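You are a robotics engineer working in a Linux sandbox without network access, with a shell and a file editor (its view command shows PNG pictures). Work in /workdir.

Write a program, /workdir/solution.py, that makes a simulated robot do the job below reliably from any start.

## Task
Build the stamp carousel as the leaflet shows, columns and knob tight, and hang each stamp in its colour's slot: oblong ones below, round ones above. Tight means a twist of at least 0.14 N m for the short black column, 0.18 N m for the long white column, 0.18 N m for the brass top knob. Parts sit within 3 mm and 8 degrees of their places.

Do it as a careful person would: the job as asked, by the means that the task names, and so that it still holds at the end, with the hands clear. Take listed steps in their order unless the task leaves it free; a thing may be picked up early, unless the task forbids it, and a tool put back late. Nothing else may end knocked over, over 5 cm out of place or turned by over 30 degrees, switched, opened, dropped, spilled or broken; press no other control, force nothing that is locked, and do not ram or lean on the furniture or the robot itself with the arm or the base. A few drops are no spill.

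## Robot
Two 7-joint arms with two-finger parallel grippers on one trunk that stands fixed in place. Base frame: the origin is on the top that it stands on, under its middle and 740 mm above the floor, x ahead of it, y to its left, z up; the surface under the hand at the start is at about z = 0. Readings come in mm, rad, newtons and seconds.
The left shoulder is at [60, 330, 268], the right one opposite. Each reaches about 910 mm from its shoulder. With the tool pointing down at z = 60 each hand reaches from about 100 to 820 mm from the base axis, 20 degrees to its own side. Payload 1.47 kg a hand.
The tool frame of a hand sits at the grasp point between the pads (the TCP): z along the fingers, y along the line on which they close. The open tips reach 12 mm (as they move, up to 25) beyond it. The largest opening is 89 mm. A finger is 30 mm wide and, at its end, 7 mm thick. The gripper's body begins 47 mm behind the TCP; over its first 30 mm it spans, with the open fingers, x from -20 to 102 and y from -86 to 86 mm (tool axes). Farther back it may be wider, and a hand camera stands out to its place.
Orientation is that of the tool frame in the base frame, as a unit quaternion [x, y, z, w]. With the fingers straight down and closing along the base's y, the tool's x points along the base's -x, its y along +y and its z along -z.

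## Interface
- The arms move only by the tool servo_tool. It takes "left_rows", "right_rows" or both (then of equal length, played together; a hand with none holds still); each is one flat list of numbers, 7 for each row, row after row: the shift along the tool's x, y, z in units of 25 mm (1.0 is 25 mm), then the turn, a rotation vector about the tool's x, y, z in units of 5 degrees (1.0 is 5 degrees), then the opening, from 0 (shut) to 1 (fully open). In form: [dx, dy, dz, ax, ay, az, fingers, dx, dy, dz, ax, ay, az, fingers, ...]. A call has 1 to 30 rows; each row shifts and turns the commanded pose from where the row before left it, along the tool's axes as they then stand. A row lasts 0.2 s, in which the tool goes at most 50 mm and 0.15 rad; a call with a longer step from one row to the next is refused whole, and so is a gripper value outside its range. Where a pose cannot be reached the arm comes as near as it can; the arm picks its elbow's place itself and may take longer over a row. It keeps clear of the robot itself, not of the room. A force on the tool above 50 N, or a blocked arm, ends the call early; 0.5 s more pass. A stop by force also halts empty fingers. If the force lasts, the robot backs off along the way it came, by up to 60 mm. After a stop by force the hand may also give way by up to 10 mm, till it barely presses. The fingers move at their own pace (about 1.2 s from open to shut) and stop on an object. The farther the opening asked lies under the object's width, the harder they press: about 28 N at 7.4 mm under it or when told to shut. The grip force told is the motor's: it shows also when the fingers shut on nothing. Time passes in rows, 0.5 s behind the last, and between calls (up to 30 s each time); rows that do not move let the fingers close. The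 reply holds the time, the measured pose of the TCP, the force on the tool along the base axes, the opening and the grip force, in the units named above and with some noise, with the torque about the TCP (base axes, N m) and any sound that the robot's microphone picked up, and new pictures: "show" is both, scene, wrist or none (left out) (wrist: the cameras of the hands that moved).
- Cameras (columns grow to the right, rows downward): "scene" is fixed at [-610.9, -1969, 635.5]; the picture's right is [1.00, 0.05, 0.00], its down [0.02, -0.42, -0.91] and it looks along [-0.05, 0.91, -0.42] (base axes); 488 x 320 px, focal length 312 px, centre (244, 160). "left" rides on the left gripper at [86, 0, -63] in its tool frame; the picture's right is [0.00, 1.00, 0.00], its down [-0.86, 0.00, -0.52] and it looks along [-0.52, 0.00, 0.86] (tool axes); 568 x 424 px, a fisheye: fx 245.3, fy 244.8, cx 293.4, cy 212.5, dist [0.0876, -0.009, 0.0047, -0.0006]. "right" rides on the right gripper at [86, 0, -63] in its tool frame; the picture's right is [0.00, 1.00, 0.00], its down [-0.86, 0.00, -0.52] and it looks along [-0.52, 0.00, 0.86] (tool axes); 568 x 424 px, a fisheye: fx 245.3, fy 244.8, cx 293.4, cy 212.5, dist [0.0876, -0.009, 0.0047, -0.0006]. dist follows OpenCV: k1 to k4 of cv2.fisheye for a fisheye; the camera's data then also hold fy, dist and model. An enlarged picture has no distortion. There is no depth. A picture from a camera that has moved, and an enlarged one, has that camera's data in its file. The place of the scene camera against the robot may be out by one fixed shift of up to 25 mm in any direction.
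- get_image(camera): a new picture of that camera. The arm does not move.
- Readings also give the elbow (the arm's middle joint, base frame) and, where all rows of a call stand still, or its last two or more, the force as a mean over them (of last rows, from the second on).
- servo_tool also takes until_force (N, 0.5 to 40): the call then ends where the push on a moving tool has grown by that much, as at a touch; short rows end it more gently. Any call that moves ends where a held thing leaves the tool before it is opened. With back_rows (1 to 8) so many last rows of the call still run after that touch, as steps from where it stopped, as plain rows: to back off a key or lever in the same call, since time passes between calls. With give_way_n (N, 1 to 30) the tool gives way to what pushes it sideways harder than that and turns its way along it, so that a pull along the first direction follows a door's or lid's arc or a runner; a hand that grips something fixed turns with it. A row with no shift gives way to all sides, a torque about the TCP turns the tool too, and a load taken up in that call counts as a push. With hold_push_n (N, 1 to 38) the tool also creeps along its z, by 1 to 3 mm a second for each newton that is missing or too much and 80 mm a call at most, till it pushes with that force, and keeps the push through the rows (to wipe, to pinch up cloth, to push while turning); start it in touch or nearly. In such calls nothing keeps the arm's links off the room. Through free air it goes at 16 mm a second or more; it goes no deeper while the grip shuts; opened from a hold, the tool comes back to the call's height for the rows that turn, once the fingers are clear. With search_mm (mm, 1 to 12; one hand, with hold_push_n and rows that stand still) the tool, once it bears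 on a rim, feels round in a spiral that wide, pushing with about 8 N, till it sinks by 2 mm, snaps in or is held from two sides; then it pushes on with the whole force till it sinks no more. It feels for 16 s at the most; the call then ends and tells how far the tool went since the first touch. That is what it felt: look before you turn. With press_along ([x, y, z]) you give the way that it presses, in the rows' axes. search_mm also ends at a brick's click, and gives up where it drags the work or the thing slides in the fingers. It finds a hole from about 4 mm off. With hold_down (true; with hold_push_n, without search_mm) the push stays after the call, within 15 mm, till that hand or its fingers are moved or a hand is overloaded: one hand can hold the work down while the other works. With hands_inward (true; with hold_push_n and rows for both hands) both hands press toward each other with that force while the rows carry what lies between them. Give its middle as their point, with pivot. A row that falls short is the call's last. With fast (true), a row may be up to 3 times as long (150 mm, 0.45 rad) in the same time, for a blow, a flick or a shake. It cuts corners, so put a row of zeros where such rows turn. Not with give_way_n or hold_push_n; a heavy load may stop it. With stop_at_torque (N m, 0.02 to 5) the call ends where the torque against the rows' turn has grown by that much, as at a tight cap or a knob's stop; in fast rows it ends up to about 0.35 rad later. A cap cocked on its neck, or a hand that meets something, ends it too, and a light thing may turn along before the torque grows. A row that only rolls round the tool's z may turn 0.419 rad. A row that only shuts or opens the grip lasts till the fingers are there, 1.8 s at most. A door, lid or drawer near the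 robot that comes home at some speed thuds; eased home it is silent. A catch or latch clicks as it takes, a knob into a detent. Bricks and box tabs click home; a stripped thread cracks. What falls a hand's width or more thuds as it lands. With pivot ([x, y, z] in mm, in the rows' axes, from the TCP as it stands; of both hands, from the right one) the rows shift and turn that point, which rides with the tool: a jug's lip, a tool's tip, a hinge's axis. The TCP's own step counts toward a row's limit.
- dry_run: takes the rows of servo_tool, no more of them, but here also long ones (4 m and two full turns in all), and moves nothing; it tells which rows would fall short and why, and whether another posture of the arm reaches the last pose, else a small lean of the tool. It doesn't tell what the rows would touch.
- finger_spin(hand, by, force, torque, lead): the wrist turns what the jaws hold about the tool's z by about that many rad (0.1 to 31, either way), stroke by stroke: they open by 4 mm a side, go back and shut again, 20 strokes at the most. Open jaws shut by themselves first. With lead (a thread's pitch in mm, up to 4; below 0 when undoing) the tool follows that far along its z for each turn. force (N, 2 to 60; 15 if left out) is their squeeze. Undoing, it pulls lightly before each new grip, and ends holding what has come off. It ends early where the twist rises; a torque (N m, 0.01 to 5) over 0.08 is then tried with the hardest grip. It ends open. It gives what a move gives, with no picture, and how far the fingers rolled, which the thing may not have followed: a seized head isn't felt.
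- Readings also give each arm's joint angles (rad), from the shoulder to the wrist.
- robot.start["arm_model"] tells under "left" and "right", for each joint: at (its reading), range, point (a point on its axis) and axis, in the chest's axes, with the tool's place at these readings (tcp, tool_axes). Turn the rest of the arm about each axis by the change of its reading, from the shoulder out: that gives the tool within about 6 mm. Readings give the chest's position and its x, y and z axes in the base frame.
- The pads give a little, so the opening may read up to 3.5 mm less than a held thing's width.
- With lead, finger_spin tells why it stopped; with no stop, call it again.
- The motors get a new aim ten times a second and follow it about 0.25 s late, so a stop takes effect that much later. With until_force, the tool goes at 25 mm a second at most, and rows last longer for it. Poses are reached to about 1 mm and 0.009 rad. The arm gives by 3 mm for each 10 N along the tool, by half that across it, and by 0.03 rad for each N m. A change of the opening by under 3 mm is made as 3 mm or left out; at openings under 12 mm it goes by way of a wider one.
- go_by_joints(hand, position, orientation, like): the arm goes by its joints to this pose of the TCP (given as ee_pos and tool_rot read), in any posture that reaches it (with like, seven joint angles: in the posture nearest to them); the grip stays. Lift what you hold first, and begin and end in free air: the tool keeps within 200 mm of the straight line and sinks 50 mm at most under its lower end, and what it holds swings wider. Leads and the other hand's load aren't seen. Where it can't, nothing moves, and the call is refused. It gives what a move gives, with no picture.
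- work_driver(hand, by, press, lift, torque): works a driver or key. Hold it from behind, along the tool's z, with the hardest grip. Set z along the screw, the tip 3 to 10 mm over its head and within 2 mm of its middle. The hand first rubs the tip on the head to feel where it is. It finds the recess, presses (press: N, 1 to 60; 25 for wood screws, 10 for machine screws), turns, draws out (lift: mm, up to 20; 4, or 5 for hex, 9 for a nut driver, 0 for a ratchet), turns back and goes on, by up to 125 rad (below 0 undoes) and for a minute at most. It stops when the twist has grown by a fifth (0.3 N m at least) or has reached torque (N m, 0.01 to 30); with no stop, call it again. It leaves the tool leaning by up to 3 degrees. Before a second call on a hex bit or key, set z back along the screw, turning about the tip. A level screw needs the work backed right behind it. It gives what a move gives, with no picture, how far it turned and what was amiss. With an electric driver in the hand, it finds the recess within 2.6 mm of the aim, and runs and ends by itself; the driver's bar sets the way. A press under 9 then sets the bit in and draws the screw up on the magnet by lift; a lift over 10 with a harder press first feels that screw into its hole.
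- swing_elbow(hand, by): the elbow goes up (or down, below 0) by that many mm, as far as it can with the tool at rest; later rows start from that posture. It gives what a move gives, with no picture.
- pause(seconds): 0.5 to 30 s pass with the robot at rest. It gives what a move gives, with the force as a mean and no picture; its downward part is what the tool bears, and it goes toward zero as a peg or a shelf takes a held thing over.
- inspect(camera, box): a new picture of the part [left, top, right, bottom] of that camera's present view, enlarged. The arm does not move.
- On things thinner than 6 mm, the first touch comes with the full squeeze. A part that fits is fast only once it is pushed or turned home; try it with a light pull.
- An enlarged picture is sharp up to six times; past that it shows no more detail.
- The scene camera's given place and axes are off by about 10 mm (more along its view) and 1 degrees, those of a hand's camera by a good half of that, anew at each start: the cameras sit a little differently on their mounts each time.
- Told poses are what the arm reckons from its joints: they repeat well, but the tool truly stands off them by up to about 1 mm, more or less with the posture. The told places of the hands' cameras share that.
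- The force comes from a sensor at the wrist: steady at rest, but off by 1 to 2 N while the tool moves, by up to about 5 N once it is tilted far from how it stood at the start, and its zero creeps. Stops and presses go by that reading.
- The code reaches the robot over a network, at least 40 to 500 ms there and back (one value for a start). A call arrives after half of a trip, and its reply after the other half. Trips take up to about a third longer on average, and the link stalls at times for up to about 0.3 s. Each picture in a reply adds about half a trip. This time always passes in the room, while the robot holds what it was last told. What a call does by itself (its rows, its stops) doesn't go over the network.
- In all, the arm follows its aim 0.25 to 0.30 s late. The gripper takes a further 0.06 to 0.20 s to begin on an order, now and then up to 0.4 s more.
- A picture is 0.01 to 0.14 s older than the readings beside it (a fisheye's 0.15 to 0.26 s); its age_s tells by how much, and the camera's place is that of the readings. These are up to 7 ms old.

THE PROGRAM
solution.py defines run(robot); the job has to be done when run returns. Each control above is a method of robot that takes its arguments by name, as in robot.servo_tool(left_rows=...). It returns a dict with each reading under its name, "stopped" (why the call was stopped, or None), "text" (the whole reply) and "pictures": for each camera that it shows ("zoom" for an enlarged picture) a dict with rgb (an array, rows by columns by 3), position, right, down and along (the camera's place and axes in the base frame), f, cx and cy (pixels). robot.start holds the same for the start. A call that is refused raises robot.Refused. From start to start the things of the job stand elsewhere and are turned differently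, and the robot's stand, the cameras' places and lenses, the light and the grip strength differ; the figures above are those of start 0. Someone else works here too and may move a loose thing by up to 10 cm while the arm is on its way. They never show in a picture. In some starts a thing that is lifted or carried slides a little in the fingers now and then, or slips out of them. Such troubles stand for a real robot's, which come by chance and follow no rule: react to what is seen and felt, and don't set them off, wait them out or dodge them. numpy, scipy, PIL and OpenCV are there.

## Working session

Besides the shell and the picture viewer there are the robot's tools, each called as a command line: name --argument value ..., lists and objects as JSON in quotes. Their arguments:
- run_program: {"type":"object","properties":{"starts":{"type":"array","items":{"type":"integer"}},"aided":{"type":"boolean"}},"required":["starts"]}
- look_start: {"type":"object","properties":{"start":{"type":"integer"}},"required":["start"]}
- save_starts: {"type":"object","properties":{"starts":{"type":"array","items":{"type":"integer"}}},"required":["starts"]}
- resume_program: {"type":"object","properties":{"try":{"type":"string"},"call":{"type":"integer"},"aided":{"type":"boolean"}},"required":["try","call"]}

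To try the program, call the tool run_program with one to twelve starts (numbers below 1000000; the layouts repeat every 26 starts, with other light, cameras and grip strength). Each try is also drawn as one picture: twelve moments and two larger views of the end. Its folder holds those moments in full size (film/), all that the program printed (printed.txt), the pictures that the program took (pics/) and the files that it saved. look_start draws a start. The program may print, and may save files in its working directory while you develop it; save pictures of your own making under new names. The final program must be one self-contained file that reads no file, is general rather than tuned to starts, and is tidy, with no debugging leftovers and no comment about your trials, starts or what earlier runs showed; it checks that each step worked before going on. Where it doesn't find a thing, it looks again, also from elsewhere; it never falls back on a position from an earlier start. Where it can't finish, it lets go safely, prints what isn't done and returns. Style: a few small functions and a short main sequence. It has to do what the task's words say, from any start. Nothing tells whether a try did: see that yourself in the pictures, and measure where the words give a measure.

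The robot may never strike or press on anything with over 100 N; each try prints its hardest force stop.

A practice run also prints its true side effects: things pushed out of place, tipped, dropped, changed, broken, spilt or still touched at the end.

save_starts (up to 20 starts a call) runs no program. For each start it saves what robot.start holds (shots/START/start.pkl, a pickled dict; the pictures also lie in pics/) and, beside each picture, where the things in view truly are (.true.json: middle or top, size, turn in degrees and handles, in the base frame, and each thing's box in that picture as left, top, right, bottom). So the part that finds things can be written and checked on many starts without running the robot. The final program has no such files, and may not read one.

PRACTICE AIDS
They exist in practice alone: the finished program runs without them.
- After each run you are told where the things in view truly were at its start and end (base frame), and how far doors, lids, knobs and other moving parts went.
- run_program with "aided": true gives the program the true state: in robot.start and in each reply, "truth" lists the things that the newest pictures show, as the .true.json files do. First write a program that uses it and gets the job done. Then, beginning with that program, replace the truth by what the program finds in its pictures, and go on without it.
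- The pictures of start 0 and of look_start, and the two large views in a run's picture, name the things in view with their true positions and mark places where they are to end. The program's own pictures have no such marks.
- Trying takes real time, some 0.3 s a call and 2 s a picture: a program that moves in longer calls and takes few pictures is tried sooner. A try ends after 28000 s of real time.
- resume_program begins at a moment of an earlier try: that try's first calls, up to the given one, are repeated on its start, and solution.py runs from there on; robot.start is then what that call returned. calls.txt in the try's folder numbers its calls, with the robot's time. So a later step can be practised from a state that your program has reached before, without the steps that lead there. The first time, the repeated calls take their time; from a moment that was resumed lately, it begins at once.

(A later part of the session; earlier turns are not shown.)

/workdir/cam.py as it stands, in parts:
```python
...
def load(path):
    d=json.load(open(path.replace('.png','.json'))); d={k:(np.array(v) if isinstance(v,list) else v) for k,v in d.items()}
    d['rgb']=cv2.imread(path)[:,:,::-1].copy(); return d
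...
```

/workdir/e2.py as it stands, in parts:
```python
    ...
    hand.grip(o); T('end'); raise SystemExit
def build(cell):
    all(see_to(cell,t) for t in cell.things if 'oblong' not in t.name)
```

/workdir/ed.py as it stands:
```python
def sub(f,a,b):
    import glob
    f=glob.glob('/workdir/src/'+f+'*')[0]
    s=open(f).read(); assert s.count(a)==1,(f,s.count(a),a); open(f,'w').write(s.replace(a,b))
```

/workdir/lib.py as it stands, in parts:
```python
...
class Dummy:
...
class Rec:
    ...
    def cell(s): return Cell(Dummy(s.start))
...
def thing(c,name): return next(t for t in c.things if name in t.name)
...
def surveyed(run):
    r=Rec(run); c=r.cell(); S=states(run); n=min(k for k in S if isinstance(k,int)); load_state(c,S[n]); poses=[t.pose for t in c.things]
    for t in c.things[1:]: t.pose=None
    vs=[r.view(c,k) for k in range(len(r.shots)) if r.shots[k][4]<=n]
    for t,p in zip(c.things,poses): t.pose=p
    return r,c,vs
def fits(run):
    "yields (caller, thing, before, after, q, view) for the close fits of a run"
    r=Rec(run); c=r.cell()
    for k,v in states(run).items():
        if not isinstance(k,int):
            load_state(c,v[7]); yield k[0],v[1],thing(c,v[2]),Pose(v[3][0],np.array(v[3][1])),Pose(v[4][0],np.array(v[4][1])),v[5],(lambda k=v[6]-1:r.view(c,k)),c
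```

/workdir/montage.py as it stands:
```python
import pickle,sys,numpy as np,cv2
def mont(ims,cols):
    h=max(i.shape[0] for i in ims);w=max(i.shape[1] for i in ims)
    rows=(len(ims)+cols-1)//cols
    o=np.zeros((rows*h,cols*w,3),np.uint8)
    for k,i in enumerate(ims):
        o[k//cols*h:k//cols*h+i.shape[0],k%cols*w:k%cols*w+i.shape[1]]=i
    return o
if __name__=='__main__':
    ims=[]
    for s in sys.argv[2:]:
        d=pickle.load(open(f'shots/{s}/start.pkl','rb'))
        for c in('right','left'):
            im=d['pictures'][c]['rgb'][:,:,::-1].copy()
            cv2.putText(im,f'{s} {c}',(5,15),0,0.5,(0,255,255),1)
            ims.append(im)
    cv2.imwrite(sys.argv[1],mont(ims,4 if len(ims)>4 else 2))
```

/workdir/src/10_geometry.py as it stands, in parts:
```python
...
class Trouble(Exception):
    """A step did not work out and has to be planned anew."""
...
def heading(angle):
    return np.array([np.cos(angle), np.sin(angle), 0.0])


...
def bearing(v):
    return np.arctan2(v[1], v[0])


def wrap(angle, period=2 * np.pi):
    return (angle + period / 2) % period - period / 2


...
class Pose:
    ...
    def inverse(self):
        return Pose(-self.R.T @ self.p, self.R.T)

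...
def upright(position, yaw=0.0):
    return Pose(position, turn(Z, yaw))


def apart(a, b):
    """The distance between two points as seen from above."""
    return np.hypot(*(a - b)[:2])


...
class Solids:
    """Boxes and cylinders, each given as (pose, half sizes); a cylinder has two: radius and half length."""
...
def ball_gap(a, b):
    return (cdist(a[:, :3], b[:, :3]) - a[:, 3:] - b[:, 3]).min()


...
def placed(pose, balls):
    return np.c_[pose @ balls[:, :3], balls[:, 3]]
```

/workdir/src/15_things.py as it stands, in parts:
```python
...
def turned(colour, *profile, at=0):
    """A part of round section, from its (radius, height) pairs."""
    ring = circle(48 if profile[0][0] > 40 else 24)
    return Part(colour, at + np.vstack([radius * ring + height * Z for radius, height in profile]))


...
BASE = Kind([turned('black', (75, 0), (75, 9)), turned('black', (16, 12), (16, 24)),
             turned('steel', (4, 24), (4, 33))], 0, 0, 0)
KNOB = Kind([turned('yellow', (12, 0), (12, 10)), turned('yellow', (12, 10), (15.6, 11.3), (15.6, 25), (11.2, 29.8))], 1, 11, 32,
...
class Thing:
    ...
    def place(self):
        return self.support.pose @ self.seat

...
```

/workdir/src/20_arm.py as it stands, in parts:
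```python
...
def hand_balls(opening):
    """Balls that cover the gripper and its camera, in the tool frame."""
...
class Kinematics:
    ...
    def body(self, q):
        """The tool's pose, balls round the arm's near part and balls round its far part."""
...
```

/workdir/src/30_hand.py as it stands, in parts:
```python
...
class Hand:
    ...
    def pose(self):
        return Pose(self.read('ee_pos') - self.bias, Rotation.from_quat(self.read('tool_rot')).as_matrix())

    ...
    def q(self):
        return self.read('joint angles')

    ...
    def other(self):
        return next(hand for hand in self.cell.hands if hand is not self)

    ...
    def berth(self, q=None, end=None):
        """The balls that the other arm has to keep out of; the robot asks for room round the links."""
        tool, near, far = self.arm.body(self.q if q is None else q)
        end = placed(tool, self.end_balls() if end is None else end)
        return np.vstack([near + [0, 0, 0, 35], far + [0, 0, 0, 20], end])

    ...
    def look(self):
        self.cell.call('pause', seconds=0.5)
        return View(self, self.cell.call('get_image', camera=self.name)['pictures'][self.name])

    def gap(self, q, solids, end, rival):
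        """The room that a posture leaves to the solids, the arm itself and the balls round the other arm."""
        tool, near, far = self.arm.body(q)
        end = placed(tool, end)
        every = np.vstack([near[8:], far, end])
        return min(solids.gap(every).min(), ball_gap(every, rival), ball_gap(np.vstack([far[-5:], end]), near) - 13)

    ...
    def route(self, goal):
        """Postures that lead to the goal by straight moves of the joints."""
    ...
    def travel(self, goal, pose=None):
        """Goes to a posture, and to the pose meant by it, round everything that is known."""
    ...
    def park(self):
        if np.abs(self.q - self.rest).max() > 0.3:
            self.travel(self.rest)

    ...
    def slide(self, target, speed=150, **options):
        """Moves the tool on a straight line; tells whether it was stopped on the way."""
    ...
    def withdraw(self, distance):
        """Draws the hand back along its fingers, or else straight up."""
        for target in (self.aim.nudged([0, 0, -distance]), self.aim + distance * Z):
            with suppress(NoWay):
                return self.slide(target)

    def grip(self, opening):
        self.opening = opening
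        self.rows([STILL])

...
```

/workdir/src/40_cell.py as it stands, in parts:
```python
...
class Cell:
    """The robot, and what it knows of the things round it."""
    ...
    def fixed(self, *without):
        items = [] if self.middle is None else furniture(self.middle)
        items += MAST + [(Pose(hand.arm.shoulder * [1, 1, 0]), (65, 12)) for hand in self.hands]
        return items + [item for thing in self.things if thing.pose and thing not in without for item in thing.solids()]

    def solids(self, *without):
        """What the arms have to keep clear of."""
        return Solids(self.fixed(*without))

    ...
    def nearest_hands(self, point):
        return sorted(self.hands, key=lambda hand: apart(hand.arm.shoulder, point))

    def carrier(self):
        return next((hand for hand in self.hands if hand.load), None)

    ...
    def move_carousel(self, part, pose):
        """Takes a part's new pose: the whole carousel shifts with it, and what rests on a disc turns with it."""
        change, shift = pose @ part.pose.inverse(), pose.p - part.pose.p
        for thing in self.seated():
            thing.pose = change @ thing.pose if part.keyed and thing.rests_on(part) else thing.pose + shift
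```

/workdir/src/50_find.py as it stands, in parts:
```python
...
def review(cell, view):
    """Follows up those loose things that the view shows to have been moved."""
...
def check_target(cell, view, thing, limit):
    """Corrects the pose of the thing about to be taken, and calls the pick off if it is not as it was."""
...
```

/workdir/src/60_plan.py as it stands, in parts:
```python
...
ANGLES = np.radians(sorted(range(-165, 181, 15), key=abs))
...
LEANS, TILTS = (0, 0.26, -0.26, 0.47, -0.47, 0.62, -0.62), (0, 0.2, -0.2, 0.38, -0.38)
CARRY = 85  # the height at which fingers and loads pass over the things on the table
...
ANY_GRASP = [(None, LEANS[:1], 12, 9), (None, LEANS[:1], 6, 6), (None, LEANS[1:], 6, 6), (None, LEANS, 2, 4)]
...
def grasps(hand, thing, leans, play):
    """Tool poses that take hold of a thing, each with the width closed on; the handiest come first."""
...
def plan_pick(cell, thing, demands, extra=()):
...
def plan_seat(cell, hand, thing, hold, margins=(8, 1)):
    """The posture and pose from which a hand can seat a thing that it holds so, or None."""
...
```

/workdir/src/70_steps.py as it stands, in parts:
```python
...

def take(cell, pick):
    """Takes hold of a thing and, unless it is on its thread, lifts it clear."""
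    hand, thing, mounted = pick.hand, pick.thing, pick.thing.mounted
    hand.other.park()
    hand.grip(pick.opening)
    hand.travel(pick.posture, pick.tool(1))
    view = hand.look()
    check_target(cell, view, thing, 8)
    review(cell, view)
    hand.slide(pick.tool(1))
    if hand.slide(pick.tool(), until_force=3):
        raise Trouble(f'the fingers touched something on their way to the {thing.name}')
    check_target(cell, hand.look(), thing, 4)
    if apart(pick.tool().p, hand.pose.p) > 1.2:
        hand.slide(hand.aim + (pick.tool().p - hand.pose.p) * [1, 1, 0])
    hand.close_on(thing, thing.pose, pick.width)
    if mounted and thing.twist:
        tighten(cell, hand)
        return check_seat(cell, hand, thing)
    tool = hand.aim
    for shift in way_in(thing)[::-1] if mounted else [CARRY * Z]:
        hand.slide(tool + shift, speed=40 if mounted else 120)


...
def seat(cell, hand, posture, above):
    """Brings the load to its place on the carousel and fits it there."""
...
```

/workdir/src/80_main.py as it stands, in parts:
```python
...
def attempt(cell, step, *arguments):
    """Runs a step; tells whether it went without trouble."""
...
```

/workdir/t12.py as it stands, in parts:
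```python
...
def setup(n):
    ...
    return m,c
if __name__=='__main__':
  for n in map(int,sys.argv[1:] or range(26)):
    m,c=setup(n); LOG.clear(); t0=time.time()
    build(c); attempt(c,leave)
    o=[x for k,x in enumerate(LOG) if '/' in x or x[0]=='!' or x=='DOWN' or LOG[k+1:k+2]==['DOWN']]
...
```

```bash
cd /workdir && cat > t36.py <<'E'
from lib import *
lo=[]
for d in sorted(glob.glob('runs/0[123]*')):
    if not os.path.exists(d+'/rec.pkl'): continue
    rec=pickle.load(open(d+'/rec.pkl','rb'))
    if not isinstance(rec[0],tuple) or 'arm_model' not in rec[0][2]: continue
    c=Cell(Dummy(rec[0][2])); n=0; seen=set()
    def gaps(h):
        tool,near,far=h.arm.body(h.q); end=placed(tool,hand_balls(round(h.width))); every=np.vstack([near[8:],far,end]); rv=h.other.berth()
        D=cdist(every[:,:3],rv[:,:3])-every[:,3:]-rv[:,3]; i,j=np.unravel_index(D.argmin(),D.shape)
        b=every[i]; loc=(tool.inverse()@b[:3]).round()
        return round(D.min()),loc.tolist(),int(j),rv[j].round().tolist()
    for name,args,rep in rec[1:]:
        if isinstance(rep,str): continue
        n+=1
        if 'left_ee_pos' not in rep: continue
        c.reply=rep
        for h in c.hands:
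            if h.name+'_rows' in args or args.get('hand')==h.name:
                g=gaps(h)
                if 'other arm' in rep['text']:
                    if g[0] not in seen: print(d[5:],n,h.name,g,h.pose.p.round(),h.other.q.round(2)); seen.add(g[0])
                elif g[2]<20: lo.append((g,d[5:],n))
for x in sorted(lo)[:12]: print(x)
E
python3 t36.py
```

```text
023_start7 395 left (1, [82.0, -9.0, -68.0], 7, [81.0, -290.0, 268.0, 91.0]) [ 181. -140.  183.] [-0.5 -0.7 -0.   2.3 -0.   1.6  0. ]
023_start7 401 left (-9, [82.0, -9.0, -68.0], 7, [81.0, -290.0, 268.0, 91.0]) [ 147. -159.  175.] [-0.5 -0.7 -0.   2.3 -0.   1.6  0. ]
025_start7 131 right (2, [-0.0, -17.0, -102.0], 6, [84.0, 292.0, 268.0, 91.0]) [192. 200. 135.] [-0.6 -0.8 -0.   2.3 -0.   1.6  0. ]
025_start7 134 right (-4, [-0.0, -17.0, -102.0], 6, [84.0, 292.0, 268.0, 91.0]) [190. 202. 136.] [-0.6 -0.8 -0.   2.3 -0.   1.6  0. ]
033_start35 641 right (16, [82.0, 9.0, -68.0], 6, [97.0, 305.0, 268.0, 91.0]) [253. 168. 229.] [-1.  -0.8 -0.   2.3 -0.   1.6  0. ]
((-15, [-81.0, -27.0, -247.0], 6, [85.0, 292.0, 268.0, 91.0]), '023_start7', 111)
((-15, [-81.0, -27.0, -247.0], 6, [85.0, 292.0, 268.0, 91.0]), '023_start7', 114)
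((-10, [-77.0, -39.0, -247.0], 6, [85.0, 292.0, 268.0, 91.0]), '022_start6', 152)
((-10, [-77.0, -39.0, -247.0], 6, [85.0, 292.0, 268.0, 91.0]), '022_start6', 155)
((-9, [82.0, -9.0, -68.0], 7, [81.0, -290.0, 268.0, 91.0]), '023_start7', 402)
((-9, [82.0, -9.0, -68.0], 7, [81.0, -290.0, 268.0, 91.0]), '023_start7', 404)
((-9, [82.0, -9.0, -68.0], 7, [81.0, -290.0, 268.0, 91.0]), '023_start7', 406)
((-9, [82.0, -9.0, -68.0], 7, [81.0, -290.0, 268.0, 91.0]), '023_start7', 408)
((-9, [82.0, -9.0, -68.0], 7, [81.0, -290.0, 268.0, 91.0]), '023_start7', 410)
((-9, [82.0, -9.0, -68.0], 7, [81.0, -290.0, 268.0, 91.0]), '023_start7', 412)
((-9, [82.0, -9.0, -68.0], 7, [81.0, -290.0, 268.0, 91.0]), '023_start7', 414)
((-9, [82.0, -9.0, -68.0], 7, [81.0, -290.0, 268.0, 91.0]), '023_start7', 416)
```

```bash
cd /workdir && cat t33.py; sed -n 90,140p lib.py; python3 - <<'E'
from ed import sub
sub('15',"np.radians(-88)","np.radians(-89.5)")
sub('15',"np.radians(4)), keyed=True)","np.radians(8)), keyed=True)")
sub('30',"""        return min(solids.gap(every).min(), ball_gap(every, rival), ball_gap(np.vstack([far[-5:], end]), near) - 13)""",
"""        near[:, 3] += np.where(near[:, 2] < 140, 31, 13)  # the room that the robot asks for round its own arm
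        return min(solids.gap(every).min(), ball_gap(every, rival), ball_gap(np.vstack([far[-5:], end]), near))""")
sub('30',"""        self.barred = []  # postures that it has failed to get to
""","""        self.goal, self.barred = self.q, []  # the posture last gone to, and those that have led nowhere
""")
sub('30',"""        try:
            for q in self.route(goal)[:-1]:""","""        self.goal = goal
        try:
            for q in self.route(goal)[:-1]:""")
sub('30',"""        short = not reply or bool(reply['stopped']) or 'out of reach' in reply['text']
""","""        beyond = not reply or 'out of reach' in reply['text']
        if beyond and options:
            self.barred.append(self.goal)
        short = beyond or bool(reply['stopped'])
""")
sub('80',"""    steps = troubles = 0
""","""    steps = troubles = 0
    for hand in cell.hands:
        hand.barred.clear()
""")
E
```

```text
from t12 import *
m,c=setup(5)
for t in c.things[1:]: t.pose=None
for t in c.things[1:]:
    if 'blue' in t.name: break
    t.pose=t.place; t.seated=True
print(t.place.p)
for h in c.hands:
    t.pose=Pose([300,-100,0]); o=[]
    for tool,w in grasps(h,t,LEANS,6):
        hold=tool.inverse()@t.pose; tl=t.place@hold.inverse(); way=[tl+s for s in way_in(t)]+[tl]; solids=c.solids(t,t.support); end=hand_balls(31)
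        for q in h.arm.postures(way[0]):
            g=[]
            for p in way:
                q=h.arm.solve(p,q)
                if not h.arm.allows(q): break
                tool,near,far=h.arm.body(q); e=placed(tool,end)
                g.append((solids.gap(e).min(),solids.gap(np.vstack([near[8:],far])).min(),ball_gap(e,near)-16,ball_gap(far[-5:],near)-16,-q[3]*100+400,ball_gap(e,h.other.berth(h.other.rest)),ball_gap(np.vstack([near[8:],far]),h.other.berth(h.other.rest))))
            else: o.append((np.min(g,0).round().tolist(),round(np.degrees(np.arccos(-hold.axis[2]))),round(np.degrees(tl.yaw)),round(q[2],1),held_well(t,hold)))
    for x in sorted(o,key=lambda x:-min(min(x[0][:5])-8,0)*9-min(x[0][5:]))[:6]: print(h.name,x)
def load_state(c,s):
    U=lambda p: None if p is None else Pose(p[0],np.array(p[1]))
    c.middle=np.array(s['middle'])
    for t,(a,b,d,e,f) in zip(c.things,s['things']): t.pose,t.last_seen,t.seated,t.tight,t.label=U(a),U(b),d,e,f
    for h,(a,b,tc,d,e,f,g,i) in zip(c.hands,s['hands']):
        h.bias,h.mount,h.table_colour,h.aim,h.opening,h.load,h.hold,h.rest=np.array(a),np.array(b),np.float32(tc),U(d),e,f and c.things[f],U(g),np.array(i)
def states(run): return pickle.load(open(sorted(glob.glob(f'/workdir/runs/{run}'))[-1]+'/states.pkl','rb'))
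def surveyed(run):
    r=Rec(run); c=r.cell(); S=states(run); n=min(k for k in S if isinstance(k,int)); load_state(c,S[n]); poses=[t.pose for t in c.things]
    for t in c.things[1:]: t.pose=None
    vs=[r.view(c,k) for k in range(len(r.shots)) if r.shots[k][4]<=n]
    for t,p in zip(c.things,poses): t.pose=p
    return r,c,vs
def fits(run):
    "yields (caller, thing, before, after, q, view) for the close fits of a run"
    r=Rec(run); c=r.cell()
    for k,v in states(run).items():
        if not isinstance(k,int):
            load_state(c,v[7]); yield k[0],v[1],thing(c,v[2]),Pose(v[3][0],np.array(v[3][1])),Pose(v[4][0],np.array(v[4][1])),v[5],(lambda k=v[6]-1:r.view(c,k)),c
```

```bash
cd /workdir && python3 - <<'E'
from ed import sub
sub('15',"np.radians(8)), keyed=True)","np.radians(6.5)), keyed=True)")
E
cat > t37.py <<'E'
from t12 import *
r,c0,vs=surveyed('033_start31')
print(c0.base.pose.p,[h.arm.shoulder for h in c0.hands])
sol=Solids(c0.fixed(c0.base)[1:]); foot=c0.hands[0].arm.shoulder
print([(round(np.degrees(a)),round(sol.gap(placed(c0.base.pose+40*heading(bearing(c0.base.pose.p-foot)+a),BASE.balls)).min())) for a in sorted(ANGLES[:9])])
for L in (0,25,40):
  for a in ((0,) if L==0 else (-45,0,45)):
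    m,c=setup(5); foot=c.hands[0].arm.shoulder
    c.base.pose=c.base.pose+L*heading(bearing(c.base.pose.p-foot)+np.radians(a))
    for t in c.things[1:]: t.pose=None
    o=[]
    for t in c.things[1:]:
        best=None
        for mg in (14,8,1):
            for h in c.hands:
                t.pose=Pose([300,-100,0])
                G_=[tool.inverse()@t.pose for tool,w in grasps(h,t,LEANS if t.hangs else LEANS[:1],6)]; t.pose=None
                if any(plan_seat(c,h,t,hold,[mg]) for hold in G_): best=mg; break
            if best: break
        o.append(best); t.pose=t.place; t.seated=True
    print(L,a,round(apart(c.base.pose.p,foot)),o,flush=True)
E
timeout 550 python3 t37.py
```

```text
[168.7 160.2   0. ] [array([ 59.9, 329.8, 268.1]), array([  59.9, -330.2,  268.1])]
[(-60, 5), (-45, 6), (-30, 12), (-15, 20), (0, 26), (15, 21), (30, 16), (45, 8), (60, 2)]
0 0 201 [8, 8, 14, 14, 14, 14, 14, 8, None, 14, 14, 8, 14, 14, 8, 8, 8, 8, 8]
25 -45 219 [14, 8, 14, 14, 14, 14, 14, 14, 1, 14, 14, 8, 14, 14, 8, 8, 8, 8, 8]
25 0 226 [14, 8, 14, 14, 14, 14, 14, 14, 8, 14, 14, 8, 14, 14, 8, 8, 8, 8, 8]
25 45 219 [14, 8, 14, 14, 14, 14, 14, 14, 1, 14, 14, 8, 14, 14, 8, 8, 8, 8, 8]
40 -45 231 [14, 8, 14, 14, 14, 14, 14, 14, 14, 14, 14, 8, 14, 14, 8, 8, 8, 8, 8]
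40 0 241 [14, 8, 14, 14, 14, 14, 14, 14, 14, 14, 14, 8, 14, 14, 8, 8, 8, 8, 8]
40 45 231 [14, 8, 14, 14, 14, 14, 14, 14, 1, 14, 14, 8, 14, 14, 8, 8, 8, 8, 8]
```

```bash
cd /workdir && python3 - <<'E'
from ed import sub
sub('15',"""             turned('steel', (4, 24), (4, 33))], 0, 0, 0)""","""             turned('steel', (4, 24), (4, 33))], 0, 14.5, 32)""")
sub('70',"""def take(cell, pick):""",'''def make_room(cell):
    """Draws the base a little away from an arm's foot if it stands too close to that for every slot to be reached."""
    base, solids = cell.base, Solids(cell.fixed(cell.base)[1:])
    away = base.pose.p - cell.nearest_hands(base.pose.p)[0].arm.shoulder
    if np.hypot(*away[:2]) > 230 or not (pick := plan_pick(cell, base, ANY_GRASP[:2])):
        return
    shift = max((36 * heading(bearing(away) + angle) for angle in ANGLES[:7]),
                key=lambda shift: min(10, solids.gap(placed(base.pose + shift, BASE.balls)).min()))
    hand, cell.shaken = pick.hand, True
    go_to(pick)
    reach_for(pick)
    hand.grip(0)
    hand.slide(hand.aim + shift, speed=20, until_force=25)
    cell.move_carousel(base, hand.pose @ pick.hold)
    hand.grip(pick.opening)
    hand.withdraw(CARRY)


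def go_to(pick):
    pick.hand.other.park()
    pick.hand.grip(pick.opening)
    pick.hand.travel(pick.posture, pick.tool(1))


def reach_for(pick):
    pick.hand.slide(pick.tool(1))
    if pick.hand.slide(pick.tool(), until_force=3):
        raise Trouble(f'the fingers touched something on their way to the {pick.thing.name}')


def take(cell, pick):''')
sub('70',"""    hand.other.park()
    hand.grip(pick.opening)
    hand.travel(pick.posture, pick.tool(1))
    view = hand.look()
    check_target(cell, view, thing, 8)
    review(cell, view)
    hand.slide(pick.tool(1))
    if hand.slide(pick.tool(), until_force=3):
        raise Trouble(f'the fingers touched something on their way to the {thing.name}')
""","""    go_to(pick)
    view = hand.look()
    check_target(cell, view, thing, 8)
    review(cell, view)
    reach_for(pick)
""")
sub('80',"""        build(cell)
""","""        attempt(cell, make_room)
        build(cell)
""")
E
grep -n "shift = pose.p - part.pose.p" src/40_cell.py; sed -i 's/build(c); attempt(c,leave)/attempt(c,make_room); c.shaken=False; build(c); attempt(c,leave)/' t12.py; python3 t12.py 5 11 21
```

```text
Traceback (most recent call last):
  File "/workdir/t12.py", line 58, in <module>
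    attempt(c,make_room); c.shaken=False; build(c); attempt(c,leave)
    ~~~~~~~^^^^^^^^^^^^^
  File "<string>", line 1703, in attempt
  File "<string>", line 1464, in make_room
  File "<string>", line 827, in grip
  File "<string>", line 797, in rows
  File "<string>", line 881, in call
  File "/workdir/t12.py", line 19, in servo
    if h+'_rows' in k and k[h+'_rows'][-1]==0: r[h+'_grip_width']=s.held[h]
                                                                  ~~~~~~^^^
KeyError: 'right'
```

```bash
cd /workdir && python3 - <<'E'
from ed import sub
sub('70',"cell.move_carousel(base, hand.pose @ pick.hold)","cell.move_carousel(base, base.pose + (hand.pose.p - pick.tool().p) * [1, 1, 0])")
E
sed -i 's/r\[h+._grip_width.\]=s.held\[h\]/r[h+"_grip_width"]=s.held.get(h,32)/' t12.py; python3 t12.py 5 11 21; for r in 033_start34 033_start35; do grep -h "fit check_carousel" runs/$r/log.txt | cut -d' ' -f4- | cut -c1-100 > v/cc_$r.txt; done; paste v/cc_033_start34.txt v/cc_033_start35.txt | sed 's/  */ /g' | cut -c1-170
```

```text
5 OK  134 604 69s Lrero DOWN Lteob DOWN Lladi/l15/p6 Llowh/l19/p6 DOWN Rreob/l27/p4 DOWN Lyeob/p6 Rgrob/l15/p6 Lteob/l15/p6 Rblob/l15/p6 DOWN
11 OK 1 97 512 26s Lorob DOWN Rblob DOWN Lyeob DOWN Lladi/l15/p6 Llowh/l19/p6 Lblob/l36/p6 Rbrkn/p6 Rwhro/l27/p6
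21 OK  96 503 24s Lblob DOWN Lladi/l15/p6 Llowh/l11/p6 DOWN Rlowh/l11 Rorob/l15/p6 Rgrob/l27/p6 DOWN Lblob/l36/p6 Rpuob/l15/p6
base q0.60 d[ 0.1 -0. 0. ] w[0. 0. 0.1] at[317.3 11.3 0. ]	base q0.60 d[0.1 0. 0. ] w[0. 0. 0.1] at[319.1 110.4 0. ]
base q0.88 d[-0.4 -0.2 0. ] w[0. 0. 0.2] at[316.9 11.1 0. ]	base q0.81 d[-0.7 -0.7 0. ] w[0. 0. 3.3] at[318.4 109.7 0. ]
large disc q0.70 d[-0.3 -0.2 0. ] w[ 0. 0. -0.] at[316.9 11.6 86. ]	large disc q0.69 d[-0.1 0.1 0. ] w[ 0. 0. -0.1] at[318.9 110.3 86. ]
large disc q0.70 d[0.3 0.5 0. ] w[0. 0. 0.] at[317.2 12.2 86. ]	large disc q0.65 d[-0.8 -0.6 0. ] w[ 0. 0. -0.1] at[318.1 109.6 86. ]
large disc q0.69 d[-0.6 -2. 0. ] w[0. 0. 0.1] at[316.6 10.2 86. ]	large disc q0.65 d[ 0.1 -1.4 0. ] w[ 0. 0. -0.3] at[318.2 108.2 86. ]
large disc q0.66 d[ 0.1 -0.3 0. ] w[0. 0. 0.] at[316.7 9.9 86. ]	large disc q0.58 d[ 0.2 -0.3 0. ] w[ 0. 0. -0.6] at[318.4 107.9 86. ]
large disc q0.62 d[0.9 1.1 0. ] w[0. 0. 0.] at[317.7 11. 86. ]	large disc q0.68 d[-0.2 1.9 0. ] w[0. 0. 1.] at[318.2 109.8 86. ]
large disc q0.63 d[ 0.2 -0. 0. ] w[ 0. 0. -0.3] at[317.8 10.9 86. ]	large disc q0.68 d[ 1.2 -1.8 0. ] w[ 0. 0. -0.5] at[319.3 108. 86. ]
large disc q0.67 d[0.1 0.8 0. ] w[0. 0. 0.5] at[317.9 11.7 86. ]	large disc q0.70 d[0.5 1.9 0. ] w[0. 0. 0.4] at[319.8 109.9 86. ]
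large disc q0.61 d[0.5 0. 0. ] w[0. 0. 0.6] at[318.4 11.7 86. ]	large disc q0.64 d[-0. -0.1 0. ] w[0. 0. 0.3] at[319.8 109.8 86. ]
large disc q0.62 d[-0.7 1. 0. ] w[ 0. 0. -0.5] at[317.6 12.7 86. ]	large disc q0.67 d[-1.1 1.5 0. ] w[ 0. 0. -0.1] at[318.7 111.3 86. ]
large disc q0.45 d[ 0.3 -0. 0. ] w[0. 0. 1.] at[318. 12.7 86. ]	large disc q0.64 d[ 0.2 -0.1 0. ] w[0. 0. 0.2] at[318.9 111.2 86. ]
large disc q0.65 d[-1.6 0.3 0. ] w[ 0. 0. -0.7] at[316.4 13. 86. ]	large disc q0.63 d[-1.3 -0.5 0. ] w[ 0. 0. -2.8] at[317.6 110.7 86. ]
large disc q0.69 d[0.8 0.8 0. ] w[0. 0. 0.6] at[317.1 13.7 86. ]	large disc q0.58 d[-0.8 1. 0. ] w[ 0. 0. -0.3] at[317.3 110.5 86. ]
large disc q0.63 d[-1.2 -0.7 0. ] w[ 0. 0. -2.5] at[316. 13. 86.]	large disc q0.69 d[0.5 1.1 0. ] w[0. 0. 0.7] at[317.8 111.5 86. ]
large disc q0.58 d[-0.3 -0.2 0. ] w[0. 0. 1.3] at[315.7 12.8 86. ]	large disc q0.67 d[-0.1 -0.2 0. ] w[ 0. 0. -0.1] at[317.7 111.4 86. ]
large disc q0.67 d[ 0.8 -1.4 0. ] w[0. 0. 0.7] at[316.5 11.5 86. ]	large disc q0.58 d[-1. -1.6 0. ] w[0. 0. 0.7] at[316.7 109.8 86. ]
large disc q0.66 d[-0.7 0.8 0. ] w[0. 0. 0.9] at[315.8 12.3 86. ]	large disc q0.62 d[0. 0.5 0. ] w[0. 0. 0.4] at[316.7 110.3 86. ]
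large disc q0.62 d[ 0.4 -0.6 0. ] w[ 0. 0. -0.6] at[316.2 11.7 86. ]	large disc q0.70 d[-0.1 -0.8 0. ] w[ 0. 0. -1.] at[316.6 109.4 86. ]
large disc q0.56 d[ 0.2 -0. 0. ] w[ 0. 0. -0.2] at[316.3 11.6 86. ]	large disc q0.70 d[-0.3 -0.2 0. ] w[0. 0. 0.4] at[316.4 109.2 86. ]
large disc q0.66 d[-0.9 -0.9 0. ] w[ 0. 0. -0.1] at[315.4 10.8 86. ]	large disc q0.75 d[ 0.3 -0.7 0. ] w[ 0. 0. -0.4] at[316.6 108.5 86. ]
large disc q0.70 d[-0.3 -0.3 0. ] w[ 0. 0. -0.6] at[315.1 10.5 86. ]	large disc q0.66 d[ 0.2 -0.8 0. ] w[ 0. 0. -0.7] at[316.8 107.7 86. ]
small disc q0.63 d[0.3 0.5 0. ] w[ 0. 0. -0.3] at[316.6 11.2 176. ]	small disc q0.63 d[0.5 0.6 0. ] w[0. 0. 0.3] at[318.5 110. 176. ]
small disc q0.59 d[1. 0.8 0. ] w[ 0. 0. -7.2] at[317.6 12.1 176. ]	small disc q0.67 d[-0.5 0.5 0. ] w[ 0. 0. -8.9] at[317.9 110.6 176. ]
small disc q0.62 d[-0.9 -1.2 0. ] w[ 0. 0. -0.2] at[316.8 10.9 176. ]	small disc q0.70 d[-0.1 0.7 0. ] w[0. 0. 1.2] at[317.8 111.3 176. ]
small disc q0.46 d[ 0.1 -0.3 0. ] w[ 0. 0. -0.2] at[316.8 10.5 176. ]	small disc q0.53 d[ 0. -2. 0.] w[ 0. 0. -1.7] at[317.8 109.2 176. ]
small disc q0.61 d[-0.3 1.8 0. ] w[ 0. 0. -0.3] at[316.5 12.4 176. ]	small disc q0.61 d[-0.5 1.9 0. ] w[ 0. 0. -0.4] at[317.3 111.2 176. ]
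small disc q0.51 d[ 0.6 -0.6 0. ] w[0. 0. 0.6] at[317.2 11.8 176. ]	small disc q0.54 d[ 0.7 -1.2 0. ] w[0. 0. 0.6] at[318.1 110. 176. ]
small disc q0.63 d[-1.9 -0.1 0. ] w[ 0. 0. -1.4] at[315.3 11.7 176. ]	small disc q0.65 d[-1.3 0.1 0. ] w[ 0. 0. -0.6] at[316.7 110.1 176. ]
small disc q0.55 d[2.5 1.2 0. ] w[0. 0. 2.3] at[317.8 12.9 176. ]	small disc q0.63 d[2. 0.9 0. ] w[0. 0. 0.1] at[318.7 111. 176. ]
small disc q0.58 d[-1.2 -2.8 0. ] w[ 0. 0. -1.9] at[316.5 10.1 176. ]	small disc q0.62 d[-0.3 -2.1 0. ] w[0. 0. 0.6] at[318.4 108.8 176. ]
small disc q0.48 d[0.2 2. 0. ] w[0. 0. 1.3] at[316.8 12.1 176. ]	small disc q0.71 d[ 0.2 -0.2 0. ] w[0. 0. 0.1] at[318.7 108.6 176. ]
small disc q0.65 d[ 1.6 -0.5 0. ] w[ 0. 0. -0.1] at[318.4 11.6 176. ]	small disc q0.43 d[-1.8 -0.8 0. ] w[ 0. 0. -2.5] at[316.9 107.8 176. ]
small disc q0.74 d[-0. 0.2 0. ] w[0. 0. 0.1] at[318.4 11.8 176. ]	small disc q0.51 d[0.6 3.3 0. ] w[0. 0. 0.3] at[317.5 111.1 176. ]
small disc q0.61 d[-2.9 0.2 0. ] w[ 0. 0. -3.8] at[315.5 12. 176. ]	small disc q0.53 d[ 1.3 -2.7 0. ] w[ 0. 0. -4.3] at[318.8 108.4 176. ]
small disc q0.56 d[ 0.2 -0.3 0. ] w[0. 0. 3.6] at[315.7 11.7 176. ]	small disc q0.60 d[ 1. -1.6 0. ] w[ 0. 0. -1.3] at[318.9 108.2 176. ]
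small disc q0.64 d[0.2 0.4 0. ] w[ 0. 0. -1.7] at[315.9 12.1 176. ]	small disc q0.52 d[-1.7 1.4 0. ] w[0. 0. 0.8] at[317.2 109.6 176. ]
small disc q0.66 d[-0.3 -0.2 0. ] w[0. 0. 0.1] at[315.7 12. 176. ]	small disc q0.66 d[-0.4 0.4 0. ] w[ 0. 0. -2.2] at[316.9 110. 176. ]
small disc q0.59 d[-0. -0.4 0. ] w[0. 0. 2.3] at[315.7 11.5 176. ]	small disc q0.50 d[0.1 0.1 0. ] w[0. 0. 3.6] at[316.9 110.1 176. ]
large disc q0.50 d[1.1 0.1 0. ] w[ 0. 0. -0.] at[316.7 11.6 86. ]	large disc q0.52 d[ 0.8 -0.6 0. ] w[0. 0. 0.5] at[317.8 109.5 86. ]
small disc q0.59 d[0.4 0.1 0. ] w[ 0. 0. -0.9] at[317.1 11.7 176. ]	small disc q0.60 d[0.5 0.4 0. ] w[ 0. 0. -1.3] at[318.2 109.9 176. ]
```

```bash
cd /workdir && cat t28.py; python3 t28.py 033_start35 | cut -c1-160 | tail -40
```

```text
# t28.py RUN : true disc yaws over the calls (aided runs)
from lib import *
import sys
r=Rec(sys.argv[1]); n=0; last={}
for name,args,rep in r.rec[1:]:
    if isinstance(rep,str): continue
    n+=1; t=rep.get('truth'); t=t['things'] if isinstance(t,dict) else t or []
    for q in t:
        if ('disc' in q['name'] or len(sys.argv)>2) and q['centre'][2]>40:
            v=(q['centre'],q['yaw'],q['tilt'])
            if last.get(q['name'])!=v: print(n,q['name'][:12],*v); last[q['name']]=v
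132 large slotte [246.0, 420.0, 92.0] 175.0 1
133 large slotte [310.0, 315.0, 279.0] -133.0 19
134 large slotte [318.0, 110.0, 143.0] -83.0 1
137 large slotte [317.0, 111.0, 143.0] -88.0 0
138 large slotte [318.0, 112.0, 94.0] -88.0 0
189 large slotte [317.0, 111.0, 94.0] -88.0 0
392 large slotte [317.0, 111.0, 94.0] -87.0 0
393 large slotte [317.0, 111.0, 94.0] -88.0 0
457 small slotte [515.0, 448.0, 93.0] -140.0 0
458 small slotte [309.0, 272.0, 334.0] -113.0 0
459 small slotte [317.0, 107.0, 234.0] -84.0 0
460 small slotte [317.0, 108.0, 234.0] -84.0 0
462 small slotte [317.0, 108.0, 233.0] -84.0 0
463 small slotte [317.0, 108.0, 208.0] -84.0 0
464 small slotte [318.0, 111.0, 184.0] -86.0 0
486 small slotte [317.0, 111.0, 184.0] -86.0 0
491 large slotte [317.0, 111.0, 94.0] -87.0 0
491 small slotte [317.0, 111.0, 184.0] -93.0 0
493 large slotte [317.0, 111.0, 94.0] -88.0 0
493 small slotte [317.0, 111.0, 184.0] -95.0 0
607 small slotte [317.0, 111.0, 184.0] -96.0 0
```

```bash
cd /workdir && cat > t38.py <<'E'
# errors of the slot's place by check_carousel in seat(), against the truth (aided runs)
from lib import *
import sys
def truths(run):
    r=Rec(run); n=0; out={}; cur={}
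    for name,args,rep in r.rec[1:]:
        if isinstance(rep,str): continue
        n+=1; t=rep.get('truth'); t=t['things'] if isinstance(t,dict) else t or []
        for q in t: cur[q['name'].replace('slotted ','')]=q
        out[n]=dict(cur)
    return out
def cases(run):
    T=truths(run)
    for n,caller,t,before,after,q,view,c in fits(run):
        h=c.carrier()
        if caller=='check_carousel' and h and h.load.hangs:
            tr=T[n][t.name]; yield n,t,h,before,after,q,view,c,upright([*tr['centre'][:2],before.p[2]],np.radians(tr['yaw']))
def err(pose,true,load):
    a,b=pose@load.seat,true@load.seat
    return np.r_[(b.inverse()@a.p)[:2],np.degrees(wrap(a.yaw-b.yaw))]
if __name__=='__main__':
  for run in sys.argv[1:]:
    E=[]
    for n,t,h,before,after,q,view,c,true in cases(run):
        E.append(np.r_[err(before,true,h.load),err(after,true,h.load)])
        print(n,h.name[0],h.load.name[:10].ljust(10),'%.2f'%q,E[-1][:3],E[-1][3:],'cam rel %.0f'%np.degrees(wrap(view().hand.pose.yaw-h.load.place.yaw)))
    print('rms',np.sqrt(np.mean(np.square(E),0)),'mean',np.mean(E,0))
E
python3 t38.py 033_start34 033_start35
```

```text
195 r red oblong 0.69 [-0.1  0.4  0.2] [ 1.8 -0.1  0.3] cam rel 1
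220 l orange obl 0.62 [ 1.2 -1.4  0.3] [1.2 0.  0.3] cam rel -0
246 r yellow obl 0.67 [ 0.8 -1.1  0. ] [0.9 0.3 0.5] cam rel 1
271 r green oblo 0.62 [0.7 0.1 1. ] [1.  0.7 0.5] cam rel 1
296 r teal oblon 0.65 [0.6 0.9 1.5] [1.  1.5 0.8] cam rel 0
322 r blue oblon 0.63 [1.1 0.4 1.4] [ 1.4 -1.4 -1.1] cam rel -0
351 l blue oblon 0.67 [ 1.5 -0.7 -0.8] [-0.   0.6 -0.1] cam rel 15
376 r purple obl 0.62 [1.2 0.7 0.8] [0.9 0.6 0.2] cam rel 31
401 r black oblo 0.66 [ 0.7 -0.2  0. ] [ 2.  -0.5 -0.1] cam rel -1
478 r red round  0.62 [-0.1 -0.1  0.3] [ 1.2 -1.1  0.1] cam rel 0
502 r white roun 0.61 [-0.2 -2.  -0.1] [-1.4 -0.8 -0.4] cam rel 15
528 l green roun 0.63 [-0.8  0.4  0.2] [-2.5 -0.  -1.2] cam rel 15
553 r yellow rou 0.58 [0.9 1.1 1.1] [-2.   0.7 -0.8] cam rel 15
579 r blue round 0.65 [1.1 1.  0.5] [-0.6  0.5  0.4] cam rel -150
609 l blue round 0.61 [-0.4 -0.4 -0.5] [ 2.  -2.3 -4.3] cam rel 15
637 l black roun 0.64 [ 2.2 -0.5  0.3] [ 1.7 -2.2 -1.4] cam rel -30
641 l black roun 0.66 [ 1.7 -2.2 -1.4] [ 2.1 -2.1 -1.2] cam rel -30
rms [1.1 1.  0.8 1.5 1.2 1.2] mean [ 0.7 -0.2  0.3  0.6 -0.3 -0.4]
209 r red oblong 0.65 [ 1.4  0.8 -0.2] [ 2.9  0.5 -0.5] cam rel 0
234 r orange obl 0.68 [ 3.1 -2.7 -1.1] [ 1.7 -0.2 -0.1] cam rel -15
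257 r yellow obl 0.70 [ 2.2 -3.8 -0.6] [ 2.8 -1.4 -0.2] cam rel 1
281 r green oblo 0.67 [ 1.  -2.7  0.1] [ 1.4 -1.1 -0. ] cam rel 1
306 l teal oblon 0.63 [ 0.1 -1.8  0.1] [-0.4 -4.1 -2.7] cam rel 1
337 l teal oblon 0.58 [-1.6 -1.4 -0.2] [-0.6 -1.  -0.6] cam rel 0
361 r teal oblon 0.69 [-0.6 -1.  -0.6] [ 0.5 -0.6  0.2] cam rel -1
387 l blue oblon 0.58 [-0.2 -0.6  0.1] [-0.6  2.2  0.9] cam rel -1
413 r purple obl 0.70 [0.3 2.3 1.2] [0.4 1.8 0.2] cam rel 1
436 r black oblo 0.75 [1.7 1.5 0.6] [2.1 1.7 0.2] cam rel 0
511 r red round  0.70 [ 0.4  0.9 -0. ] [-0.4  1.8  1.2] cam rel 0
535 r white roun 0.61 [ 1.7 -1.4 -0.5] [ 0.2 -0.5 -0.9] cam rel 15
559 r green roun 0.65 [ 0.5 -1.7 -0.4] [-0.6 -1.6 -1. ] cam rel 15
585 r yellow rou 0.62 [ 0.1 -2.5 -0.9] [-2.  -1.9 -0.3] cam rel -150
614 l yellow rou 0.43 [-2.2 -1.3  0.8] [-3.2 -1.7 -1.7] cam rel 15
639 r blue round 0.53 [-0.3 -1.6 -1.4] [-3.2 -3.8 -5.7] cam rel 15
662 r blue round 0.60 [-1.5  0.6  0.2] [-3.2  0.2 -1.1] cam rel 15
688 l black roun 0.66 [ 0.4  1.1 -0.4] [ 0.5 -1.3 -2.5] cam rel -30
rms [1.4 1.8 0.7 1.9 1.8 1.8] mean [ 0.4 -0.8 -0.2 -0.1 -0.6 -0.8]
```

```bash
cd /workdir && cat t21.py; H=150 C=2 python3 t21.py 033_start35 639:small 306:large
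```

```text
# t21.py RUN call[:caller] ... : overlay of the fits made right after these calls;  env H (half size), C (columns)
from lib import *
import sys
ims=[]; H=int(os.environ.get('H',70)); C=int(os.environ.get('C',4)); S=max(1,round(1500/C/2/H))
want=[a.split(':') for a in sys.argv[2:]]
for n,caller,t,a,b,q,view,c in fits(sys.argv[1]):
    if any(w[0] in(str(n),'') and all(x in caller+t.name for x in w[1:]) for w in want):
        v=view()
        im=crop(v,[(t,b)] if not os.environ.get('N') else [],b@[0,0,t.kind.height/2],H,S).copy(); cv2.putText(im,f'{n} {caller[-8:]} {q:.2f}',(5,20),0,.6,(0,255,0),2); ims.append(im)
while len(ims)%C: ims.append(ims[0]*0)
cv2.imwrite('v/a.png',np.vstack([np.hstack(ims[k:k+C]) for k in range(0,len(ims),C)]))
```

View /workdir/v/a.png

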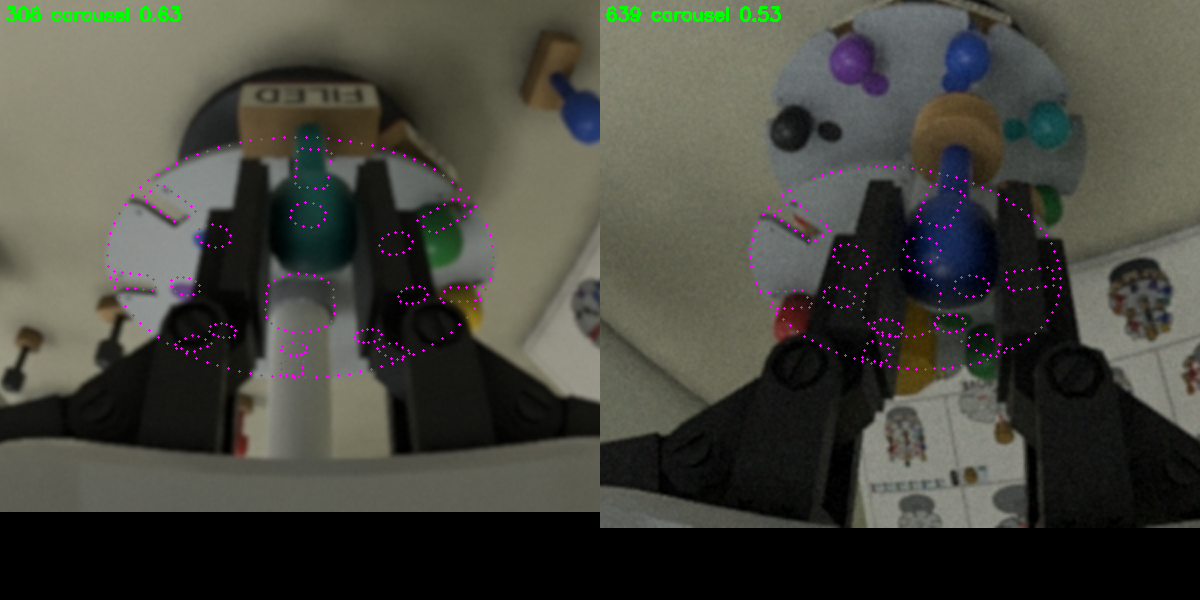

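```bash
cd /workdir && cat > t39.py <<'E'
# hold fits of stamps against the truth (aided runs)
from t38 import *
for run in sys.argv[1:]:
    T=truths(run); last=None
    for n,caller,t,before,after,q,view,c in fits(run):
        if caller=='check_hold' and t.hangs:
            tr=T[n].get(t.name)
            if not tr: continue
            e=lambda p:np.r_[((p@[0,0,32.5])-tr['centre'])@v_R,np.degrees(wrap(p.yaw-np.radians(tr['yaw']-90))) if t.keyed else 0]
            if last!=n: v_R=view().hand.pose.R; print(f'\n{n} {t.name[:10]:10s} tilt{tr["tilt"]}',e(before),end=' ')
            print('| %.2f'%q,e(after),end=' '); last=n
E
python3 t39.py 033_start34 033_start35 032_start34 031_start32| cut -c1-150
```

```text
195 red oblong tilt1 [ 2.4  0.7 -0.3  0.4] | 0.84 [ 1.4  1.   0.9 -0.1] | 0.82 [1.5 1.2 0.6 0. ] 
220 orange obl tilt0 [ 0.6  0.2  1.2 -4.7] | 0.73 [ 0.3  0.8  0.8 -1.2] | 0.73 [ 0.6  1.1  0.6 -0.2] 
246 yellow obl tilt1 [0.5 1.  0.6 0.1] | 0.77 [0.5 1.2 0.6 0.3] | 0.77 [0.5 1.2 0.6 0.3] 
271 green oblo tilt1 [-0.3  0.3  0.7  4.1] | 0.83 [-0.4  0.2  0.7  0.5] | 0.81 [-0.2  0.1  0.4  0.2] 
296 teal oblon tilt0 [ 0.1 -0.8 -0.3  0.5] | 0.76 [-0.  -0.7  0.6  0.1] | 0.78 [ 0.1 -0.5  0.4 -0. ] 
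322 blue oblon tilt1 [ 1.1 -0.6  0.5  7.4] | 0.75 [-0.2 -0.6  1.4  4.2] | 0.79 [-0.8 -0.5  2.4  0.2] 
351 blue oblon tilt0 [ 1.8  0.3  0.1 -0.8] | 0.71 [ 0.5 -0.1  1.6 -0.9] | 0.74 [ 0.1 -0.4  1.9 -1. ] 
376 purple obl tilt0 [ 2.9 -0.4 -3.5 -3.1] | 0.74 [ 2.1 -0.2  0.6 -0.5] | 0.82 [ 1.8 -0.1  1.4 -0. ] 
401 black oblo tilt0 [1.8 0.  0.2 0.8] | 0.75 [1.2 0.2 1.1 0.5] | 0.77 [1.1 0.3 1.2 0.4] 
478 red round  tilt2 [1.5 1.1 1.1 0. ] | 0.88 [0.1 0.9 2.  0. ] | 0.86 [-0.3  0.9  2.4  0. ] 
502 white roun tilt0 [0.7 0.9 0.6 0. ] | 0.47 [0.  1.  1.5 0. ] | 0.44 [0.6 1.  0.6 0. ] 
528 green roun tilt0 [ 2.1 -0.3 -0.2  0. ] | 0.82 [-0.2 -0.4  1.   0. ] | 0.85 [-0.2 -0.4  1.   0. ] 
553 yellow rou tilt0 [ 0.1 -0.5 -0.3  0. ] | 0.84 [-0.3 -0.6  0.7  0. ] | 0.84 [-0.6 -0.7  1.1  0. ] 
579 blue round tilt1 [-0.4  1.1  0.5  0. ] | 0.89 [-2.2  1.2  2.   0. ] | 0.89 [-2.5  1.2  2.3  0. ] 
609 blue round tilt2 [0.9 0.1 0.8 0. ] | 0.66 [-0.8 -0.2  2.3  0. ] | 0.74 [-1.3 -0.3  3.1  0. ] 
637 black roun tilt0 [ 0.9  0.4 -5.6  0. ] | 0.44 [ 1.6 -0.  -5.6  0. ] | 0.76 [ 0.3 -0.4  0.7  0. ] 
641 black roun tilt2 [ 0.6 -0.2  1.6  0. ] | 0.79 [ 0.2 -0.2  2.5  0. ] | 0.78 [ 0.4 -0.2  2.3  0. ] 
117 green roun tilt1 [2.1 1.3 0.7 0. ] | 0.83 [0.1 1.3 2.4 0. ] | 0.80 [-0.2  1.2  2.7  0. ] 
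209 red oblong tilt1 [ 3.5 -1.2 -0.  -1.1] | 0.84 [ 2.3 -0.9  1.  -0.7] | 0.84 [ 2.3 -0.9  0.9 -0.4] 
234 orange obl tilt0 [ 3.4 -0.4  0.4  0.9] | 0.68 [ 3.  -0.4  1.2  0.6] | 0.65 [ 2.7 -0.4  1.4  0.9] 
257 yellow obl tilt1 [ 3.2  1.7  0.2 -0.4] | 0.69 [ 2.1  1.7  0.5 -1.1] | 0.73 [ 1.4  1.7  1.4 -1.1] 
281 green oblo tilt0 [1.1 2.1 0.1 0.3] | 0.79 [ 0.8  1.8  0.4 -0.3] | 0.79 [ 0.5  1.6  1.  -0.7] 
306 teal oblon tilt1 [-1.  -0.   0.3 -1. ] | 0.71 [-1.6  0.1  0.6 -0.3] | 0.75 [-2.3  0.3  1.3 -0.1] 
337 teal oblon tilt15 [-5.8  0.3  1.5 -5.1] | 0.44 [-6.2  0.6  2.  -3.8] | 0.78 [-2.6  0.9  1.9 -1.4] 
341 teal oblon tilt0 [-1.5  2.1  2.  -1.6] | 0.63 [-1.1  1.4  3.3  1.4] | 0.75 [ 0.6  0.8  1.8 -0.3] 
361 teal oblon tilt0 [-0.4  1.9  0.2  0.4] | 0.75 [-0.5  1.4  1.2 -0.1] | 0.74 [-0.6  1.1  1.1 -0.5] 
387 blue oblon tilt0 [ 1.7 -1.4  0.1 -1. ] | 0.69 [-1.  -1.2  0.3 -1. ] | 0.70 [-1.3 -1.1  0.7 -0.8] 
413 purple obl tilt1 [ 0.2 -1.9  0.5 -0.7] | 0.82 [-0.1 -1.8  0.5 -0.7] | 0.84 [-0.  -1.8  0.4 -0.6] 
436 black oblo tilt0 [ 1.5 -1.5  0.1 -0.3] | 0.76 [ 1.3 -1.3  1.4 -0.6] | 0.76 [ 1.4 -1.2  1.3 -0.6] 
511 red round  tilt1 [ 2.  -1.2  0.3  0. ] | 0.85 [ 1.3 -1.1  1.5  0. ] | 0.85 [ 1.1 -1.1  1.6  0. ] 
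535 white roun tilt0 [1.9 1.3 0.4 0. ] | 0.49 [1.5 1.3 0.6 0. ] | 0.49 [2.  1.4 0.1 0. ] 
559 green roun tilt0 [1.3 1.8 0.3 0. ] | 0.77 [0.1 1.4 1.3 0. ] | 0.82 [-0.6  1.2  2.   0. ] 
585 yellow rou tilt1 [ 2.9 -0.1  2.3  0. ] | 0.80 [ 1.3 -0.6  2.5  0. ] | 0.85 [ 0.7 -0.6  3.1  0. ] 
614 yellow rou tilt0 [ 0.5 -0.2  1.   0. ] | 0.62 [-1.1  0.2 -0.   0. ] | 0.70 [-2.2  0.6  1.   0. ] 
639 blue round tilt1 [ 0.  -1.6  0.6  0. ] | 0.76 [-1.1 -1.6  1.7  0. ] | 0.76 [-1.1 -1.7  1.7  0. ] 
662 blue round tilt0 [-0.3 -0.9  0.3  0. ] | 0.72 [-1.8 -1.   2.1  0. ] | 0.76 [-1.4 -1.1  1.8  0. ] 
688 black roun tilt1 [ 0.5 -0.7 -0.4  0. ] | 0.68 [-1.4 -0.8  1.3  0. ] | 0.71 [-1.9 -0.8  1.9  0. ] 
```

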